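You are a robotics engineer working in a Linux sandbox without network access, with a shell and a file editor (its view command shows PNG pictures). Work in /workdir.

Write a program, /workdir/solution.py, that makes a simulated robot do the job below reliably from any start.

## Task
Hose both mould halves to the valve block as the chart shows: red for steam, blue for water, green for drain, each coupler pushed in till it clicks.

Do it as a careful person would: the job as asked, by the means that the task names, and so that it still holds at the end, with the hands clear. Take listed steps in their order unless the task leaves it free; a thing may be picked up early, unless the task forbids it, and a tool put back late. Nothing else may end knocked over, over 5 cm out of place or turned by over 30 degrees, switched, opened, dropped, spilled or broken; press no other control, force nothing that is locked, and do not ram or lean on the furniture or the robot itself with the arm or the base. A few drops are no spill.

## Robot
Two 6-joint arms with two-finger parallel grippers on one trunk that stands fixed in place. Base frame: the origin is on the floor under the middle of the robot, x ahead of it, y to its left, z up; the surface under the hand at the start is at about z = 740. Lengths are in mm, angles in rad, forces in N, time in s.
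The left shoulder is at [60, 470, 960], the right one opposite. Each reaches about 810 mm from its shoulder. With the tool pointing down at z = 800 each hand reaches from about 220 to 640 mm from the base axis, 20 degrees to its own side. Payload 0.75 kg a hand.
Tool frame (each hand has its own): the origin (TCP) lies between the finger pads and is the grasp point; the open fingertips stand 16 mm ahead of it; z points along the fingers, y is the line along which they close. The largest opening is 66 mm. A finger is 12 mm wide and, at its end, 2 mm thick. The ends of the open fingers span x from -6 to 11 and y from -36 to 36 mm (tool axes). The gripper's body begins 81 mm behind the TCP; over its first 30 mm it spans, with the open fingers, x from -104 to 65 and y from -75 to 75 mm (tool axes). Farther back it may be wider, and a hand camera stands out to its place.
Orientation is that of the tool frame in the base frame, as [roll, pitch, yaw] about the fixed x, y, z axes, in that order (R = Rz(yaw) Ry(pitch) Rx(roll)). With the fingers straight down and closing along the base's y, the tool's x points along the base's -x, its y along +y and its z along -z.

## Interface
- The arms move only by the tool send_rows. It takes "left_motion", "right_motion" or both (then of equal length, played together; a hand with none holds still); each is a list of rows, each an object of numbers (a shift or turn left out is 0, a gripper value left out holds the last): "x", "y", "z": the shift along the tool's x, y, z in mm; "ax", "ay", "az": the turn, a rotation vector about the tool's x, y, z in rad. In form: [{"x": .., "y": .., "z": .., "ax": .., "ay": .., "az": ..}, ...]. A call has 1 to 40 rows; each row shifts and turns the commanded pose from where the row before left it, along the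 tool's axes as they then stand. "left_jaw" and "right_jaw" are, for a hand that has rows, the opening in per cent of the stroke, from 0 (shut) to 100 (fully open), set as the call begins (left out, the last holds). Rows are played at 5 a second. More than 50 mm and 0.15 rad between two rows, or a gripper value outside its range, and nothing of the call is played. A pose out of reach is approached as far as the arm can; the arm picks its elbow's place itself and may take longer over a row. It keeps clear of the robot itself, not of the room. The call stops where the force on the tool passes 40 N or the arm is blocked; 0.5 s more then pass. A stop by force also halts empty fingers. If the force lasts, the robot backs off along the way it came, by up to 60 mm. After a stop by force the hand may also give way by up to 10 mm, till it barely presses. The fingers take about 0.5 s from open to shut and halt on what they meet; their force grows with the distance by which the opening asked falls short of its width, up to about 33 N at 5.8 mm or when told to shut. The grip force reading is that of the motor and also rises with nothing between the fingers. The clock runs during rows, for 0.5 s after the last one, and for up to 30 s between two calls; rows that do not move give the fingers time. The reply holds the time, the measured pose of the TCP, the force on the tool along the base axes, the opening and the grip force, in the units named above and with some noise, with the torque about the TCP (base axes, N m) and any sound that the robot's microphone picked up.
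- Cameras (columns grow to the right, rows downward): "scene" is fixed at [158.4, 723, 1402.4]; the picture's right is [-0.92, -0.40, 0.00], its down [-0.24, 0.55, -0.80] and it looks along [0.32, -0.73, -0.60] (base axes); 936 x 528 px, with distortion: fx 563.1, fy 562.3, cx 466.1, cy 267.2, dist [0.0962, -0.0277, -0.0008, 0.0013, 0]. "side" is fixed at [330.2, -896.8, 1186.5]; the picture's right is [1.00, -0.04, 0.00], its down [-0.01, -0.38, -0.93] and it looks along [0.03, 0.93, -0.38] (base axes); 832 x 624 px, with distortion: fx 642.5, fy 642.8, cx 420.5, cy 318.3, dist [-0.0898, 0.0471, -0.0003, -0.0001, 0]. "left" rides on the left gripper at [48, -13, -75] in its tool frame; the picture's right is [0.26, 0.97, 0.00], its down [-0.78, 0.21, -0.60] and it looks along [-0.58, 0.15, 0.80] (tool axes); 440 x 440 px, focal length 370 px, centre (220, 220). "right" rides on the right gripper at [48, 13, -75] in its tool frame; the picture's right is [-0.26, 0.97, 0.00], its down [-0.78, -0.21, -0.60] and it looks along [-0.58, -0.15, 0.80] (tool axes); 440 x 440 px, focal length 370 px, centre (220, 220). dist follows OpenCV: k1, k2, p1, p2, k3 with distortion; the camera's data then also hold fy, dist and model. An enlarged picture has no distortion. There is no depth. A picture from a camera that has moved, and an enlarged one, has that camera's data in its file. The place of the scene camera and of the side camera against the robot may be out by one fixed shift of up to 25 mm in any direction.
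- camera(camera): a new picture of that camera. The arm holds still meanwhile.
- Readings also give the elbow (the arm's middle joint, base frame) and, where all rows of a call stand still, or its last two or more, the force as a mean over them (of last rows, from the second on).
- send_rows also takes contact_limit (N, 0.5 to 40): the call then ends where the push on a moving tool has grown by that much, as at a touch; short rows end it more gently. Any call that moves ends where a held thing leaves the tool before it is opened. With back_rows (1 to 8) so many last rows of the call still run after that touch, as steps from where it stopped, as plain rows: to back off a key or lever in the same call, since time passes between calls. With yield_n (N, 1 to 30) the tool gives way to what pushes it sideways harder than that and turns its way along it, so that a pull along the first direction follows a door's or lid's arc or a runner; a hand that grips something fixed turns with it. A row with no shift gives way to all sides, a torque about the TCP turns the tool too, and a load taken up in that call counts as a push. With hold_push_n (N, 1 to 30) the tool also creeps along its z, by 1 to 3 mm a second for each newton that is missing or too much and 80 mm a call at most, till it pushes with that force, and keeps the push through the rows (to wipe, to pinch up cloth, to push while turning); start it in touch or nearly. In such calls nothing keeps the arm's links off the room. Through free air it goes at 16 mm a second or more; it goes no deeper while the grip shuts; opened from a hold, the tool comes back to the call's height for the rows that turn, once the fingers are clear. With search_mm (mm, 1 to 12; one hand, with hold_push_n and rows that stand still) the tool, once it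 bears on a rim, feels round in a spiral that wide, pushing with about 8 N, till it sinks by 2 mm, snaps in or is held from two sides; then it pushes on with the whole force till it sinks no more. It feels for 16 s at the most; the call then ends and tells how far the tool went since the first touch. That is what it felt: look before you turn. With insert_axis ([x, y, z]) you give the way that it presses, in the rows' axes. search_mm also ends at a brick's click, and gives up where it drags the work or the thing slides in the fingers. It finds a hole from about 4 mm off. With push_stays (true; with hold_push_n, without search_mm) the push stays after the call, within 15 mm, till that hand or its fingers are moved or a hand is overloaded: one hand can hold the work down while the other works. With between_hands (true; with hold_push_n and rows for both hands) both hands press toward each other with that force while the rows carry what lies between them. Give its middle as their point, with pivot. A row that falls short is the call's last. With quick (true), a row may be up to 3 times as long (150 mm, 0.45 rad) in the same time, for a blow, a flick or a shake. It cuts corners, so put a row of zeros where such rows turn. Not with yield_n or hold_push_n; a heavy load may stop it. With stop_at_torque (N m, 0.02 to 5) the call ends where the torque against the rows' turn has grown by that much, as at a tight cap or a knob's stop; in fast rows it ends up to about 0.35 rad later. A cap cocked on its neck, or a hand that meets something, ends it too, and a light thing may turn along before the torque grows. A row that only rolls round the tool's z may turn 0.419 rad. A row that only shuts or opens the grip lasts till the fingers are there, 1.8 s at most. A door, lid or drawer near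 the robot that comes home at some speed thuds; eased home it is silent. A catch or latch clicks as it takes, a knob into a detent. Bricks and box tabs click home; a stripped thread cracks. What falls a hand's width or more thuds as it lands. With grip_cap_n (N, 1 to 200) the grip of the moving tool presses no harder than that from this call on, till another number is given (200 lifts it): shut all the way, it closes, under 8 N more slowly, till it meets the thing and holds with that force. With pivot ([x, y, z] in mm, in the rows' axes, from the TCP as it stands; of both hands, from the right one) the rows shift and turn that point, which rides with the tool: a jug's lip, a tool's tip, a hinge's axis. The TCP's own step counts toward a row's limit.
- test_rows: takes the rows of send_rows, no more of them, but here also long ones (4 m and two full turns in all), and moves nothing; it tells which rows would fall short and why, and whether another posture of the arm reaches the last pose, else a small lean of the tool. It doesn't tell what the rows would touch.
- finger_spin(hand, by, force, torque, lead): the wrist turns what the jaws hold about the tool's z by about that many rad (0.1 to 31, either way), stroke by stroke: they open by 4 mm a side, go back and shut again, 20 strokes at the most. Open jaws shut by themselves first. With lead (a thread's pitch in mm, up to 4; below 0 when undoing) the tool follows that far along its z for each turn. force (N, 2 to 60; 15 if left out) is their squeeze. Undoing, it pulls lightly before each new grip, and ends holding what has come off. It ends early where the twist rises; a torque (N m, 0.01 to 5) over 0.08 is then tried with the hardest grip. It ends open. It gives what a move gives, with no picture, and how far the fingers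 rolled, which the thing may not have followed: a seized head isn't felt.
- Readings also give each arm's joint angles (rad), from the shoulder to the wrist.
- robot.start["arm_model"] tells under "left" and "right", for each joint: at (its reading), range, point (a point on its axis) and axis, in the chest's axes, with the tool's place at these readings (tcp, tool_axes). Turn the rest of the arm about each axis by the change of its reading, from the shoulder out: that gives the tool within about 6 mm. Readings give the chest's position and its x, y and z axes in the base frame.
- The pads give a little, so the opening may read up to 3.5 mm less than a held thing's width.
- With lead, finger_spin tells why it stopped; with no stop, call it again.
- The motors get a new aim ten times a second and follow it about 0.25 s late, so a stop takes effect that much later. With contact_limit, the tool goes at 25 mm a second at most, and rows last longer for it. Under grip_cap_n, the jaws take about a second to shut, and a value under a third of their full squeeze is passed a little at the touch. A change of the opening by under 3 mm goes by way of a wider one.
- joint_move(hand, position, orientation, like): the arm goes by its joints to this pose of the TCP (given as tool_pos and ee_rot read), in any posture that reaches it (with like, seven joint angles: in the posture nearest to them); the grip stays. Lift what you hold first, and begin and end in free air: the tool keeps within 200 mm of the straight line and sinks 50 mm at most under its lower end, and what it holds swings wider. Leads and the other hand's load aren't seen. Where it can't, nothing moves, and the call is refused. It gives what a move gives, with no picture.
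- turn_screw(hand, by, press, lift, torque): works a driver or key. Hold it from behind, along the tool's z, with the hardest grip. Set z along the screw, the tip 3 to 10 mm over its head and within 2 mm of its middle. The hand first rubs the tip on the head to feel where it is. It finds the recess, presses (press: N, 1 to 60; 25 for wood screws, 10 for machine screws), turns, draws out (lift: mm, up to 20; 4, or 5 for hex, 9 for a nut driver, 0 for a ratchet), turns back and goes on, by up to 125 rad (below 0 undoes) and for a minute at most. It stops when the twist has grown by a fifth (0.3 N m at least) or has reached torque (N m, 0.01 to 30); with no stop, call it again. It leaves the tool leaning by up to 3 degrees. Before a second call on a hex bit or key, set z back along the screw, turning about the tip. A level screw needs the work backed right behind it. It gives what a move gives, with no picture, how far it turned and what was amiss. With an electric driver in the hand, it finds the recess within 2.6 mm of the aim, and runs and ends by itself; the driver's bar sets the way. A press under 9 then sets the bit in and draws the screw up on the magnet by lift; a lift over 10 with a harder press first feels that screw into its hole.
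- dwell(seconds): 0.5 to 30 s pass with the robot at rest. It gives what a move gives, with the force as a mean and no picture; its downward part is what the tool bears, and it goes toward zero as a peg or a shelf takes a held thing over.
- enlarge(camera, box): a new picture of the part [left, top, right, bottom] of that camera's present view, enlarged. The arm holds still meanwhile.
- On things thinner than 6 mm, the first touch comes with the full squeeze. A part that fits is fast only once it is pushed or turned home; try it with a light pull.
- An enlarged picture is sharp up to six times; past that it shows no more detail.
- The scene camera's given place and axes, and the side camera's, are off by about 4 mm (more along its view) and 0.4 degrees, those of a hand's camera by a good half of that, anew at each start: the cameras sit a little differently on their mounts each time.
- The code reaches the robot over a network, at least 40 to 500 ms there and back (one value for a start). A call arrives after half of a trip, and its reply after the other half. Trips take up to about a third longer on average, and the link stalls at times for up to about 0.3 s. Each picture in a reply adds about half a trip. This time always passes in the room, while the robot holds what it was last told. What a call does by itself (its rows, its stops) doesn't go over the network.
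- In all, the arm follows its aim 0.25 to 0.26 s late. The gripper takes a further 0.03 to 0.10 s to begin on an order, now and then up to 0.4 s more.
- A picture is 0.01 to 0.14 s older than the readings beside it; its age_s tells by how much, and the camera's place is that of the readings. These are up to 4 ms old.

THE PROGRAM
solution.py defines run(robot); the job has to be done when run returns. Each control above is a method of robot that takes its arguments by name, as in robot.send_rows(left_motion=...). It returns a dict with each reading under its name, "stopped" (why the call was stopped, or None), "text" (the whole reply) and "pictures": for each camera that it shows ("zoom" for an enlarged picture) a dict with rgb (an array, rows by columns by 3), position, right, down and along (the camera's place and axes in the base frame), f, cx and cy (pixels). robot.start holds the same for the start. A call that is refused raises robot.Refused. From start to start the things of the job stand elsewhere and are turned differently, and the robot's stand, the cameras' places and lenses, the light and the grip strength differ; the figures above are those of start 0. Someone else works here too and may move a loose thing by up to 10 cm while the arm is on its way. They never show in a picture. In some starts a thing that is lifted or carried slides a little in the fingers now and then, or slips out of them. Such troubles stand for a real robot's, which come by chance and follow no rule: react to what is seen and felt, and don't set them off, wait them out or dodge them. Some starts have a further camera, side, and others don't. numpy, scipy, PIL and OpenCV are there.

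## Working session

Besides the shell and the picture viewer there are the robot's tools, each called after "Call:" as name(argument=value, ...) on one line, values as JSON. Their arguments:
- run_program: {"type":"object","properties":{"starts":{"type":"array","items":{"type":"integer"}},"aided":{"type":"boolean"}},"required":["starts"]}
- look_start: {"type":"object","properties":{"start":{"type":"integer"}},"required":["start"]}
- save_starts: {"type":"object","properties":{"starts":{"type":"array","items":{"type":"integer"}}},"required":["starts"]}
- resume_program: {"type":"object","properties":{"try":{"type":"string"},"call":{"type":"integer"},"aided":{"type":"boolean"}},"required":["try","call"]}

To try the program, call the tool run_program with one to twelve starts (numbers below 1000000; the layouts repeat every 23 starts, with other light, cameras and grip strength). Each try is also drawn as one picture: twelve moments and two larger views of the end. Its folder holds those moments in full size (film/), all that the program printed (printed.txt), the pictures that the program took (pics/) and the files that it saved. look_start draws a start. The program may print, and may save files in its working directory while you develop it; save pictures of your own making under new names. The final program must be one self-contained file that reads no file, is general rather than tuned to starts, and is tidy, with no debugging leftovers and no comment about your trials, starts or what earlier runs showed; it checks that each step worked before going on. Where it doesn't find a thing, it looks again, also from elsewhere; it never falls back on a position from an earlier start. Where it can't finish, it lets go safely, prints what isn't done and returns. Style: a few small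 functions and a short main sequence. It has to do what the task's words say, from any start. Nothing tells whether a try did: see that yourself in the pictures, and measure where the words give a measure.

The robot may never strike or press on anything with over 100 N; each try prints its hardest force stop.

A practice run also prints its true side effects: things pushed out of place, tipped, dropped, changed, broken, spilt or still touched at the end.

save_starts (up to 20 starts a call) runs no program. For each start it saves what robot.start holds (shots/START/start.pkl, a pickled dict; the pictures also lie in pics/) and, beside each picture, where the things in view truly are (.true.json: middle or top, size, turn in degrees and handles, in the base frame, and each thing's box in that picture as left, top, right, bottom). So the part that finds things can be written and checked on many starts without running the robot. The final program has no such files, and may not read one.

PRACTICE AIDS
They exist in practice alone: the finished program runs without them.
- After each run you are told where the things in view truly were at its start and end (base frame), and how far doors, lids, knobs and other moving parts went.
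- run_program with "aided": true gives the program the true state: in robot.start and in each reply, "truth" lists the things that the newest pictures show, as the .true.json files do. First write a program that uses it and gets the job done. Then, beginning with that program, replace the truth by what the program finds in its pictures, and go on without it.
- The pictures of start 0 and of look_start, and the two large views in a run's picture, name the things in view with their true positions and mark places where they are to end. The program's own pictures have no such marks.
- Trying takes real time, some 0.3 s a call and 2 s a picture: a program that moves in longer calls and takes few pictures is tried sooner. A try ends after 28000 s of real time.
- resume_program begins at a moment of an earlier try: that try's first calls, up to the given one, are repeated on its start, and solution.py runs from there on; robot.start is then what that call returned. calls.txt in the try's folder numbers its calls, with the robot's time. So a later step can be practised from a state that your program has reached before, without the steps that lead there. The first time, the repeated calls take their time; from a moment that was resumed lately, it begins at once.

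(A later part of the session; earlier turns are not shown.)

Call:
run_program(starts=[139,142,143,145,149,151,154,155,157,158,159,160])

```text
start 139: the program ran to its end; ended at 586 s after 470 calls; force stops 0; side effects: none; picture: runs/021_start139/film.png
truly, at the start (base frame, mm): green hose middle [403.0, 380.0, 745.0]; green coupler middle [521.0, 403.0, 749.0], turned -96.0 degrees; green coupler middle [514.0, 331.0, 749.0], turned -96.0 degrees; red hose middle [384.0, 288.0, 745.0]; red coupler middle [505.0, 282.0, 749.0], turned -110.0 degrees; red coupler middle [480.0, 215.0, 749.0], turned -110.0 degrees; blue hose middle [368.0, 141.0, 745.0]; blue coupler middle [486.0, 166.0, 749.0], turned -95.0 degrees; blue coupler middle [479.0, 94.0, 749.0], turned -95.0 degrees; green hose middle [362.0, -21.0, 745.0]; green coupler middle [479.0, 10.0, 749.0], turned -93.0 degrees; green coupler middle [475.0, -62.0, 749.0], turned -92.0 degrees; blue hose middle [311.0, -184.0, 745.0]; blue coupler middle [429.0, -161.0, 749.0], turned -96.0 degrees; blue coupler middle [422.0, -232.0, 749.0], turned -96.0 degrees; red hose middle [353.0, -318.0, 745.0]
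truly, at the end (base frame, mm): green hose middle [449.0, 148.0, 764.0]; green coupler middle [556.0, 240.0, 780.0], turned -89.0 degrees; green coupler middle [556.0, 57.0, 780.0], turned -92.0 degrees; red hose middle [449.0, 244.0, 769.0]; red coupler middle [556.0, 340.0, 780.0], turned -89.0 degrees; red coupler middle [556.0, 149.0, 780.0], turned -91.0 degrees; blue hose middle [449.0, 194.0, 767.0]; blue coupler middle [556.0, 289.0, 780.0], turned -89.0 degrees; blue coupler middle [556.0, 102.0, 780.0], turned -91.0 degrees; green hose middle [449.0, -184.0, 769.0]; green coupler middle [556.0, -88.0, 780.0], turned -89.0 degrees; green coupler middle [556.0, -280.0, 780.0], turned -91.0 degrees; blue hose middle [449.0, -136.0, 766.0]; blue coupler middle [556.0, -43.0, 780.0], turned -88.0 degrees; blue coupler middle [556.0, -229.0, 780.0], turned -91.0 degrees; red hose middle [449.0, -88.0, 765.0]

start 142: the program ran to its end; ended at 755 s after 498 calls; force stops 0; side effects: none; picture: runs/021_start142/film.png
truly, at the start (base frame, mm): green hose middle [307.0, 491.0, 745.0]; green coupler middle [421.0, 530.0, 749.0], turned -89.0 degrees; green coupler middle [423.0, 458.0, 749.0], turned -88.0 degrees; red hose middle [362.0, 367.0, 745.0]; red coupler middle [472.0, 416.0, 749.0], turned -83.0 degrees; red coupler middle [480.0, 345.0, 749.0], turned -83.0 degrees; blue hose middle [399.0, 180.0, 745.0]; blue coupler middle [507.0, 234.0, 749.0], turned -81.0 degrees; blue coupler middle [518.0, 163.0, 749.0], turned -81.0 degrees; green hose middle [342.0, 74.0, 745.0]; green coupler middle [457.0, 104.0, 749.0], turned -92.0 degrees; green coupler middle [456.0, 32.0, 749.0], turned -93.0 degrees; blue hose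 middle [399.0, -39.0, 745.0]; blue coupler middle [518.0, -60.0, 749.0], turned -118.0 degrees; blue coupler middle [484.0, -123.0, 749.0], turned -117.0 degrees; red hose middle [382.0, -259.0, 745.0]
truly, at the end (base frame, mm): green hose middle [449.0, 248.0, 763.0]; green coupler middle [556.0, 340.0, 780.0], turned -89.0 degrees; green coupler middle [556.0, 157.0, 780.0], turned -91.0 degrees; red hose middle [449.0, 344.0, 768.0]; red coupler middle [556.0, 440.0, 780.0], turned -89.0 degrees; red coupler middle [556.0, 249.0, 780.0], turned -92.0 degrees; blue hose middle [449.0, 295.0, 765.0]; blue coupler middle [556.0, 389.0, 780.0], turned -89.0 degrees; blue coupler middle [556.0, 203.0, 780.0], turned -92.0 degrees; green hose middle [449.0, -84.0, 769.0]; green coupler middle [556.0, 11.0, 780.0], turned -88.0 degrees; green coupler middle [556.0, -180.0, 780.0], turned -91.0 degrees; blue hose middle [449.0, -36.0, 768.0]; blue coupler middle [556.0, 57.0, 780.0], turned -88.0 degrees; blue coupler middle [556.0, -129.0, 780.0], turned -91.0 degrees; red hose middle [449.0, 13.0, 767.0]
red hose B: the coupler has slid in the fingers.

start 143: the program ran to its end; ended at 520 s after 474 calls; force stops 0; side effects: none; picture: runs/021_start143/film.png
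truly, at the start (base frame, mm): green hose middle [318.0, 417.0, 745.0]; green coupler middle [435.0, 390.0, 749.0], turned -120.0 degrees; green coupler middle [399.0, 328.0, 749.0], turned -120.0 degrees; red hose middle [283.0, 165.0, 745.0]; red coupler middle [370.0, 248.0, 749.0], turned -64.0 degrees; red coupler middle [402.0, 184.0, 749.0], turned -64.0 degrees; blue hose middle [280.0, 69.0, 745.0]; blue coupler middle [388.0, 121.0, 749.0], turned -82.0 degrees; blue coupler middle [399.0, 49.0, 749.0], turned -82.0 degrees; green hose middle [272.0, -45.0, 745.0]; green coupler middle [386.0, -6.0, 749.0], turned -88.0 degrees; green coupler middle [388.0, -78.0, 749.0], turned -88.0 degrees; blue hose middle [270.0, -165.0, 745.0]; blue coupler middle [384.0, -126.0, 749.0], turned -88.0 degrees; blue coupler middle [386.0, -198.0, 749.0], turned -88.0 degrees; red hose middle [353.0, -304.0, 745.0]
truly, at the end (base frame, mm): green hose middle [399.0, 147.0, 764.0]; green coupler middle [506.0, 240.0, 780.0], turned -89.0 degrees; green coupler middle [506.0, 57.0, 780.0], turned -91.0 degrees; red hose middle [400.0, 243.0, 768.0]; red coupler middle [506.0, 340.0, 780.0], turned -89.0 degrees; red coupler middle [506.0, 148.0, 780.0], turned -91.0 degrees; blue hose middle [399.0, 194.0, 765.0]; blue coupler middle [506.0, 289.0, 780.0], turned -89.0 degrees; blue coupler middle [506.0, 103.0, 780.0], turned -91.0 degrees; green hose middle [399.0, -184.0, 769.0]; green coupler middle [506.0, -89.0, 780.0], turned -88.0 degrees; green coupler middle [506.0, -280.0, 780.0], turned -91.0 degrees; blue hose middle [399.0, -135.0, 766.0]; blue coupler middle [506.0, -43.0, 780.0], turned -89.0 degrees; blue coupler middle [506.0, -229.0, 780.0],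 turned -92.0 degrees; red hose middle [399.0, -88.0, 764.0]

start 145: the program ran to its end; ended at 1318 s after 1028 calls; force stops 8, the hardest at 52 N; side effects: none; picture: runs/021_start145/film.png
truly, at the start (base frame, mm): green hose middle [305.0, 534.0, 745.0]; green coupler middle [423.0, 559.0, 749.0], turned -95.0 degrees; green coupler middle [416.0, 487.0, 749.0], turned -95.0 degrees; red hose middle [362.0, 371.0, 745.0]; red coupler middle [458.0, 452.0, 749.0], turned -67.0 degrees; red coupler middle [482.0, 364.0, 749.0], turned -74.0 degrees; blue hose middle [423.0, 95.0, 764.0]; blue coupler middle [414.0, 203.0, 751.0], turned -159.0 degrees; blue coupler middle [447.0, 202.0, 751.0], turned 158.0 degrees; green hose middle [388.0, 220.0, 757.0]; green coupler middle [464.0, 146.0, 751.0], turned 62.0 degrees; green coupler middle [448.0, 124.0, 753.0], turned 14.0 degrees; blue hose middle [261.0, -38.0, 745.0]; blue coupler middle [382.0, -40.0, 749.0], turned -108.0 degrees; blue coupler middle [359.0, -109.0, 749.0], turned -108.0 degrees; red hose middle [285.0, -229.0, 745.0]
truly, at the end (base frame, mm): green hose middle [398.0, 247.0, 765.0]; green coupler middle [506.0, 339.0, 779.0], turned -89.0 degrees; green coupler middle [506.0, 157.0, 780.0], turned -92.0 degrees; red hose middle [399.0, 342.0, 767.0]; red coupler middle [506.0, 439.0, 780.0], turned -89.0 degrees; red coupler middle [506.0, 249.0, 780.0], turned -92.0 degrees; blue hose middle [445.0, 408.0, 787.0]; blue coupler middle [448.0, 263.0, 753.0], turned 27.0 degrees; blue coupler middle [506.0, 390.0, 780.0], turned 90.0 degrees; green hose middle [399.0, -84.0, 768.0]; green coupler middle [506.0, 11.0, 780.0], turned -88.0 degrees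; green coupler middle [506.0, -180.0, 780.0], turned -91.0 degrees; blue hose middle [399.0, -34.0, 767.0]; blue coupler middle [505.0, 57.0, 780.0], turned -88.0 degrees; blue coupler middle [506.0, -129.0, 780.0], turned -92.0 degrees; red hose middle [399.0, 12.0, 762.0]
red hose B: something is in the way of the fingers.
blue hose B: the fingers did not close on the hose.
green hose A: a move was stopped.
blue hose A: the fingers did not close on the hose.
blue hose A: the hose is caught.
blue hose A: the fingers closed on 0 mm, which is no coupler.
blue hose A: a move was stopped.
blue hose A: a move was stopped.
blue hose A: a move was stopped.
blue hose A: a move was stopped.
blue hose A: a move was stopped.
blue hose A: a move was stopped.
red hose A: a move was stopped.
blue hose A: the fingers did not close on the hose.
blue hose A: the fingers did not close on the hose.
blue hose A: the coupler is not where it was.
blue hose A: the fingers did not close on the hose.
blue hose A: the fingers did not close on the hose.
blue hose A: the coupler is not where it was.
blue hose A: the fingers did not close on the hose.
blue hose A: the fingers did not close on the hose.
blue hose A: the coupler is not where it was.
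blue hose A: the fingers did not close on the hose.
blue hose A: the fingers did not close on the hose.
blue hose A: the coupler was pushed aside.
Not done: blue at valve to A is not connected.

start 149: the program ran to its end; ended at 565 s after 485 calls; force stops 0; side effects: none; picture: runs/021_start149/film.png
truly, at the start (base frame, mm): green hose middle [363.0, 540.0, 745.0]; green coupler middle [483.0, 553.0, 749.0], turned -101.0 degrees; green coupler middle [469.0, 483.0, 749.0], turned -101.0 degrees; red hose middle [378.0, 335.0, 745.0]; red coupler middle [496.0, 360.0, 749.0], turned -95.0 degrees; red coupler middle [489.0, 288.0, 749.0], turned -95.0 degrees; blue hose middle [342.0, 185.0, 745.0]; blue coupler middle [456.0, 226.0, 749.0], turned -87.0 degrees; blue coupler middle [459.0, 154.0, 749.0], turned -87.0 degrees; green hose middle [336.0, 15.0, 745.0]; green coupler middle [421.0, 97.0, 749.0], turned -64.0 degrees; green coupler middle [456.0, 34.0, 749.0], turned -64.0 degrees; blue hose middle [348.0, -88.0, 745.0]; blue coupler middle [458.0, -35.0, 749.0], turned -81.0 degrees; blue coupler middle [465.0, -106.0, 749.0], turned -81.0 degrees; red hose middle [272.0, -260.0, 745.0]
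truly, at the end (base frame, mm): green hose middle [449.0, 247.0, 764.0]; green coupler middle [556.0, 340.0, 780.0], turned -88.0 degrees; green coupler middle [556.0, 157.0, 780.0], turned -92.0 degrees; red hose middle [449.0, 343.0, 769.0]; red coupler middle [556.0, 440.0, 780.0], turned -88.0 degrees; red coupler middle [556.0, 249.0, 780.0], turned -91.0 degrees; blue hose middle [449.0, 295.0, 767.0]; blue coupler middle [556.0, 389.0, 780.0], turned -88.0 degrees; blue coupler middle [556.0, 203.0, 780.0], turned -91.0 degrees; green hose middle [449.0, -84.0, 770.0]; green coupler middle [556.0, 12.0, 780.0], turned -88.0 degrees; green coupler middle [557.0, -180.0, 780.0], turned -90.0 degrees; blue hose middle [449.0, -36.0, 770.0]; blue coupler middle [556.0, 57.0, 780.0], turned -88.0 degrees; blue coupler middle [556.0, -129.0, 780.0], turned -91.0 degrees; red hose middle [449.0, 12.0, 766.0]

start 151: the program ran to its end; ended at 769 s after 477 calls; force stops 0; side effects: none; picture: runs/021_start151/film.png
truly, at the start (base frame, mm): green hose middle [261.0, 473.0, 745.0]; green coupler middle [378.0, 447.0, 749.0], turned -120.0 degrees; green coupler middle [343.0, 384.0, 749.0], turned -120.0 degrees; red hose middle [299.0, 241.0, 745.0]; red coupler middle [393.0, 316.0, 749.0], turned -69.0 degrees; red coupler middle [419.0, 249.0, 749.0], turned -69.0 degrees; blue hose middle [379.0, 96.0, 745.0]; blue coupler middle [479.0, 162.0, 749.0], turned -74.0 degrees; blue coupler middle [500.0, 93.0, 749.0], turned -74.0 degrees; green hose middle [333.0, -5.0, 745.0]; green coupler middle [447.0, 39.0, 749.0], turned -85.0 degrees; green coupler middle [447.0, -32.0, 749.0], turned -85.0 degrees; blue hose middle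 [349.0, -136.0, 745.0]; blue coupler middle [453.0, -76.0, 749.0], turned -78.0 degrees; blue coupler middle [469.0, -147.0, 749.0], turned -78.0 degrees; red hose middle [313.0, -316.0, 745.0]
truly, at the end (base frame, mm): green hose middle [449.0, 198.0, 763.0]; green coupler middle [556.0, 290.0, 780.0], turned -88.0 degrees; green coupler middle [556.0, 107.0, 780.0], turned -91.0 degrees; red hose middle [449.0, 293.0, 768.0]; red coupler middle [556.0, 390.0, 780.0], turned -89.0 degrees; red coupler middle [556.0, 199.0, 780.0], turned -91.0 degrees; blue hose middle [449.0, 244.0, 766.0]; blue coupler middle [556.0, 340.0, 780.0], turned -89.0 degrees; blue coupler middle [556.0, 153.0, 780.0], turned -91.0 degrees; green hose middle [449.0, -134.0, 769.0]; green coupler middle [556.0, -38.0, 780.0], turned -89.0 degrees; green coupler middle [556.0, -229.0, 780.0], turned -91.0 degrees; blue hose middle [449.0, -86.0, 768.0]; blue coupler middle [556.0, 7.0, 780.0], turned -88.0 degrees; blue coupler middle [556.0, -179.0, 780.0], turned -91.0 degrees; red hose middle [448.0, -38.0, 767.0]

start 154: the program ran to its end; ended at 608 s after 525 calls; force stops 0; side effects: none; picture: runs/021_start154/film.png
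truly, at the start (base frame, mm): green hose middle [454.0, 496.0, 745.0]; green coupler middle [566.0, 538.0, 749.0], turned -87.0 degrees; green coupler middle [571.0, 466.0, 749.0], turned -87.0 degrees; red hose middle [314.0, 273.0, 745.0]; red coupler middle [413.0, 342.0, 749.0], turned -73.0 degrees; red coupler middle [435.0, 273.0, 749.0], turned -73.0 degrees; blue hose middle [365.0, 105.0, 745.0]; blue coupler middle [455.0, 185.0, 749.0], turned -65.0 degrees; blue coupler middle [485.0, 120.0, 749.0], turned -65.0 degrees; green hose middle [340.0, -5.0, 745.0]; green coupler middle [456.0, 25.0, 749.0], turned -93.0 degrees; green coupler middle [453.0, -47.0, 749.0], turned -93.0 degrees; blue hose middle [392.0, -176.0, 745.0]; blue coupler middle [498.0, -120.0, 749.0], turned -80.0 degrees; blue coupler middle [511.0, -191.0, 749.0], turned -80.0 degrees; red hose middle [425.0, -369.0, 745.0]
truly, at the end (base frame, mm): green hose middle [449.0, 197.0, 765.0]; green coupler middle [556.0, 290.0, 780.0], turned -89.0 degrees; green coupler middle [556.0, 107.0, 780.0], turned -91.0 degrees; red hose middle [449.0, 293.0, 769.0]; red coupler middle [556.0, 390.0, 780.0], turned -89.0 degrees; red coupler middle [556.0, 199.0, 780.0], turned -91.0 degrees; blue hose middle [449.0, 245.0, 767.0]; blue coupler middle [556.0, 340.0, 780.0], turned -89.0 degrees; blue coupler middle [556.0, 153.0, 780.0], turned -92.0 degrees; green hose middle [449.0, -134.0, 769.0]; green coupler middle [556.0, -38.0, 780.0], turned -88.0 degrees; green coupler middle [556.0, -229.0, 780.0], turned -91.0 degrees; blue hose middle [449.0, -85.0, 765.0]; blue coupler middle [556.0, 8.0, 780.0], turned -88.0 degrees; blue coupler middle [556.0, -179.0, 780.0], turned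 -91.0 degrees; red hose middle [449.0, -38.0, 763.0]

start 155: the program ran to its end; ended at 523 s after 464 calls; force stops 0; side effects: none; picture: runs/021_start155/film.png
truly, at the start (base frame, mm): green hose middle [394.0, 468.0, 745.0]; green coupler middle [514.0, 462.0, 749.0], turned -110.0 degrees; green coupler middle [489.0, 394.0, 749.0], turned -110.0 degrees; red hose middle [379.0, 282.0, 745.0]; red coupler middle [488.0, 333.0, 749.0], turned -83.0 degrees; red coupler middle [497.0, 261.0, 749.0], turned -82.0 degrees; blue hose middle [343.0, 72.0, 745.0]; blue coupler middle [428.0, 157.0, 749.0], turned -62.0 degrees; blue coupler middle [461.0, 93.0, 749.0], turned -62.0 degrees; green hose middle [367.0, -71.0, 745.0]; green coupler middle [485.0, -32.0, 749.0], turned -87.0 degrees; green coupler middle [480.0, -109.0, 749.0], turned -89.0 degrees; blue hose middle [293.0, -264.0, 745.0]; blue coupler middle [332.0, -147.0, 749.0], turned -36.0 degrees; blue coupler middle [402.0, -207.0, 749.0], turned -44.0 degrees; red hose middle [393.0, -375.0, 745.0]
truly, at the end (base frame, mm): green hose middle [449.0, 146.0, 766.0]; green coupler middle [556.0, 239.0, 780.0], turned -89.0 degrees; green coupler middle [556.0, 57.0, 780.0], turned -92.0 degrees; red hose middle [449.0, 243.0, 769.0]; red coupler middle [556.0, 340.0, 780.0], turned -90.0 degrees; red coupler middle [556.0, 149.0, 780.0], turned -92.0 degrees; blue hose middle [449.0, 195.0, 767.0]; blue coupler middle [556.0, 289.0, 780.0], turned -88.0 degrees; blue coupler middle [556.0, 103.0, 780.0], turned -91.0 degrees; green hose middle [449.0, -184.0, 769.0]; green coupler middle [556.0, -89.0, 780.0], turned -88.0 degrees; green coupler middle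 [556.0, -280.0, 780.0], turned -91.0 degrees; blue hose middle [449.0, -136.0, 768.0]; blue coupler middle [556.0, -43.0, 780.0], turned -88.0 degrees; blue coupler middle [556.0, -229.0, 780.0], turned -91.0 degrees; red hose middle [449.0, -87.0, 768.0]

start 157: the program ran to its end; ended at 860 s after 575 calls; force stops 1, the hardest at 40 N; side effects: none; picture: runs/021_start157/film.png
truly, at the start (base frame, mm): green hose middle [353.0, 494.0, 745.0]; green coupler middle [456.0, 557.0, 749.0], turned -76.0 degrees; green coupler middle [474.0, 487.0, 749.0], turned -76.0 degrees; red hose middle [379.0, 391.0, 745.0]; red coupler middle [488.0, 442.0, 749.0], turned -82.0 degrees; red coupler middle [498.0, 371.0, 749.0], turned -82.0 degrees; blue hose middle [325.0, 274.0, 745.0]; blue coupler middle [443.0, 254.0, 749.0], turned -117.0 degrees; blue coupler middle [411.0, 190.0, 749.0], turned -117.0 degrees; green hose middle [401.0, 107.0, 745.0]; green coupler middle [519.0, 84.0, 749.0], turned -118.0 degrees; green coupler middle [485.0, 21.0, 749.0], turned -118.0 degrees; blue hose middle [390.0, -25.0, 745.0]; blue coupler middle [509.0, -44.0, 749.0], turned -116.0 degrees; blue coupler middle [477.0, -108.0, 749.0], turned -116.0 degrees; red hose middle [284.0, -222.0, 745.0]
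truly, at the end (base frame, mm): green hose middle [449.0, 247.0, 762.0]; green coupler middle [556.0, 340.0, 780.0], turned -89.0 degrees; green coupler middle [556.0, 157.0, 780.0], turned -92.0 degrees; red hose middle [456.0, 341.0, 781.0]; red coupler middle [556.0, 249.0, 780.0], turned -93.0 degrees; red coupler middle [556.0, 439.0, 780.0], turned -87.0 degrees; blue hose middle [449.0, 295.0, 766.0]; blue coupler middle [556.0, 389.0, 780.0], turned -89.0 degrees; blue coupler middle [556.0, 203.0, 780.0], turned -92.0 degrees; green hose middle [449.0, -84.0, 769.0]; green coupler middle [556.0, 11.0, 780.0], turned -88.0 degrees; green coupler middle [556.0, -180.0, 780.0], turned -91.0 degrees; blue hose middle [449.0, -35.0, 767.0]; blue coupler middle [556.0, 57.0, 780.0], turned -88.0 degrees; blue coupler middle [556.0, -129.0, 780.0], turned -91.0 degrees; red hose middle [449.0, 12.0, 767.0]
blue hose A: the fingers did not close on the hose.
red hose A: the fingers did not close on the hose.
red hose A: the fingers did not close on the hose.
red hose A: the coupler is not where it was.
red hose A: the fingers did not close on the hose.
red hose A: the fingers did not close on the hose.
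red hose A: the coupler is not where it was.
red hose A: the fingers did not close on the hose.
red hose A: the fingers did not close on the hose.

start 158: the program ran to its end; ended at 736 s after 602 calls; force stops 2, the hardest at 50 N; side effects: none; picture: runs/021_start158/film.png
truly, at the start (base frame, mm): green hose middle [404.0, 301.0, 745.0]; green coupler middle [481.0, 394.0, 750.0], turned -57.0 degrees; green coupler middle [520.0, 330.0, 749.0], turned -58.0 degrees; red hose middle [350.0, 331.0, 752.0]; red coupler middle [472.0, 339.0, 751.0], turned -106.0 degrees; red coupler middle [447.0, 253.0, 751.0], turned -112.0 degrees; blue hose middle [399.0, 123.0, 745.0]; blue coupler middle [519.0, 148.0, 749.0], turned -94.0 degrees; blue coupler middle [506.0, 76.0, 749.0], turned -93.0 degrees; green hose middle [321.0, 53.0, 745.0]; green coupler middle [438.0, 21.0, 749.0], turned -122.0 degrees; green coupler middle [398.0, -39.0, 749.0], turned -123.0 degrees; blue hose middle [358.0, -235.0, 745.0]; blue coupler middle [431.0, -140.0, 749.0], turned -55.0 degrees; blue coupler middle [473.0, -199.0, 749.0], turned -55.0 degrees; red hose middle [369.0, -432.0, 745.0]
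truly, at the end (base frame, mm): green hose middle [449.0, 148.0, 765.0]; green coupler middle [556.0, 239.0, 780.0], turned -88.0 degrees; green coupler middle [556.0, 57.0, 780.0], turned -92.0 degrees; red hose middle [449.0, 246.0, 776.0]; red coupler middle [556.0, 149.0, 780.0], turned 88.0 degrees; red coupler middle [556.0, 340.0, 780.0], turned 91.0 degrees; blue hose middle [449.0, 194.0, 769.0]; blue coupler middle [556.0, 289.0, 780.0], turned -89.0 degrees; blue coupler middle [556.0, 102.0, 780.0], turned -91.0 degrees; green hose middle [461.0, -181.0, 777.0]; green coupler middle [556.0, -279.0, 780.0], turned -94.0 degrees; green coupler middle [555.0, -89.0, 780.0], turned -86.0 degrees; blue hose middle [449.0, -140.0, 776.0]; blue coupler middle [556.0, -43.0, 780.0], turned -88.0 degrees; blue coupler middle [556.0, -230.0, 780.0], turned -90.0 degrees; red hose middle [453.0, -110.0, 773.0]
green hose B: the fingers did not close on the hose.
green hose B: the fingers did not close on the hose.
green hose B: a move was stopped.
green hose B: the fingers did not close on the hose.
green hose B: the fingers did not close on the hose.
green hose B: a move was stopped.
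green hose B: the hose is caught.
green hose B: the hose is caught.
green hose B: something is in the way of the fingers.
green hose B: the fingers did not close on the hose.
green hose B: the fingers did not close on the hose.

start 159: the program ran to its end; ended at 998 s after 738 calls; force stops 3, the hardest at 51 N; side effects: none; picture: runs/021_start159/film.png
truly, at the start (base frame, mm): green hose middle [277.0, 565.0, 745.0]; green coupler middle [391.0, 527.0, 749.0], turned -126.0 degrees; green coupler middle [350.0, 469.0, 749.0], turned -125.0 degrees; red hose middle [329.0, 362.0, 745.0]; red coupler middle [439.0, 411.0, 749.0], turned -83.0 degrees; red coupler middle [448.0, 340.0, 749.0], turned -83.0 degrees; blue hose middle [278.0, 182.0, 745.0]; blue coupler middle [383.0, 240.0, 749.0], turned -78.0 degrees; blue coupler middle [397.0, 169.0, 749.0], turned -78.0 degrees; green hose middle [301.0, 3.0, 745.0]; green coupler middle [398.0, 74.0, 749.0], turned -71.0 degrees; green coupler middle [421.0, 6.0, 749.0], turned -71.0 degrees; blue hose middle [270.0, -134.0, 745.0]; blue coupler middle [348.0, -42.0, 749.0], turned -57.0 degrees; blue coupler middle [387.0, -103.0, 749.0], turned -57.0 degrees; red hose middle [366.0, -294.0, 745.0]
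truly, at the end (base frame, mm): green hose middle [399.0, 248.0, 762.0]; green coupler middle [506.0, 340.0, 780.0], turned -89.0 degrees; green coupler middle [506.0, 157.0, 780.0], turned -92.0 degrees; red hose middle [407.0, 341.0, 780.0]; red coupler middle [506.0, 249.0, 780.0], turned -92.0 degrees; red coupler middle [506.0, 439.0, 780.0], turned -88.0 degrees; blue hose middle [399.0, 295.0, 765.0]; blue coupler middle [506.0, 389.0, 780.0], turned -88.0 degrees; blue coupler middle [506.0, 203.0, 780.0], turned -92.0 degrees; green hose middle [399.0, -85.0, 769.0]; green coupler middle [506.0, 12.0, 780.0], turned -88.0 degrees; green coupler middle [506.0, -179.0, 780.0], turned -91.0 degrees; blue hose middle [399.0, -35.0, 768.0]; blue coupler middle [506.0, 57.0, 780.0], turned -88.0 degrees; blue coupler middle [506.0, -129.0, 780.0], turned -91.0 degrees; red hose middle [399.0, 12.0, 763.0]
red hose A: a move was stopped.
red hose A: the hose is caught.
red hose A: a move was stopped.
red hose A: the fingers did not close on the hose.
red hose A: a move was stopped.
red hose A: the coupler has slid in the fingers.

start 160: the program ran to its end; ended at 1413 s after 910 calls; force stops 8, the hardest at 48 N; side effects: none; picture: runs/021_start160/film.png
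truly, at the start (base frame, mm): green hose middle [347.0, 344.0, 745.0]; green coupler middle [445.0, 413.0, 749.0], turned -72.0 degrees; green coupler middle [467.0, 345.0, 749.0], turned -72.0 degrees; red hose middle [295.0, 185.0, 745.0]; red coupler middle [414.0, 197.0, 749.0], turned -101.0 degrees; red coupler middle [400.0, 127.0, 749.0], turned -101.0 degrees; blue hose middle [275.0, 1.0, 745.0]; blue coupler middle [375.0, 68.0, 749.0], turned -73.0 degrees; blue coupler middle [395.0, -1.0, 749.0], turned -73.0 degrees; green hose middle [329.0, -99.0, 745.0]; green coupler middle [444.0, -64.0, 749.0], turned -90.0 degrees; green coupler middle [444.0, -136.0, 749.0], turned -90.0 degrees; blue hose middle [291.0, -252.0, 745.0]; blue coupler middle [406.0, -217.0, 749.0], turned -90.0 degrees; blue coupler middle [406.0, -289.0, 749.0], turned -90.0 degrees; red hose middle [355.0, -425.0, 745.0]
truly, at the end (base frame, mm): green hose middle [399.0, 97.0, 764.0]; green coupler middle [506.0, 189.0, 780.0], turned -89.0 degrees; green coupler middle [506.0, 7.0, 780.0], turned -92.0 degrees; red hose middle [408.0, 204.0, 782.0]; red coupler middle [506.0, 99.0, 780.0], turned -92.0 degrees; red coupler middle [506.0, 289.0, 780.0], turned -88.0 degrees; blue hose middle [400.0, 145.0, 764.0]; blue coupler middle [506.0, 239.0, 780.0], turned -88.0 degrees; blue coupler middle [506.0, 53.0, 780.0], turned -92.0 degrees; green hose middle [407.0, -219.0, 774.0]; green coupler middle [506.0, -329.0, 780.0], turned -94.0 degrees; green coupler middle [505.0, -139.0, 780.0], turned -87.0 degrees; blue hose middle [402.0, -204.0, 766.0]; blue coupler middle [505.0, -93.0, 780.0], turned -87.0 degrees; blue coupler middle [506.0, -280.0, 779.0], turned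 -89.0 degrees; red hose middle [404.0, -159.0, 767.0]
green hose B: the fingers did not close on the hose.
green hose B: a move was stopped.
green hose B: a move was stopped.
green hose B: the hose is caught.
green hose B: the hose is caught.
green hose B: a move was stopped.
red hose A: the fingers did not close on the hose.
red hose A: the fingers did not close on the hose.
red hose A: something is in the way of the fingers.
red hose A: a move was stopped.
red hose A: the coupler is not where it was.
red hose A: the fingers did not close on the hose.
green hose B: the hose is caught.
green hose B: the hose is caught.
red hose A: the coupler is not where it was.
red hose A: the hose is caught.
red hose A: the hose is caught.
```

```bash
cd /workdir; ls; ls runs | tail -30; wc -l src/*
```

```text
__pycache__
build.sh
pics
runs
shots
solution.py
src
start0
w
019_start3
019_start4
019_start5
019_start6
019_start7
019_start8
020_start115
020_start117
020_start118
020_start121
020_start122
020_start123
020_start124
020_start125
020_start127
020_start129
020_start130
020_start133
021_start139
021_start142
021_start143
021_start145
021_start149
021_start151
021_start154
021_start155
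021_start157
021_start158
021_start159
021_start160
  487 src/a_core.py
  104 src/b_bench.py
  623 src/c_skills.py
  128 src/d_main.py
   27 src/debug.py
   25 src/x_exp.py
 1394 total
```

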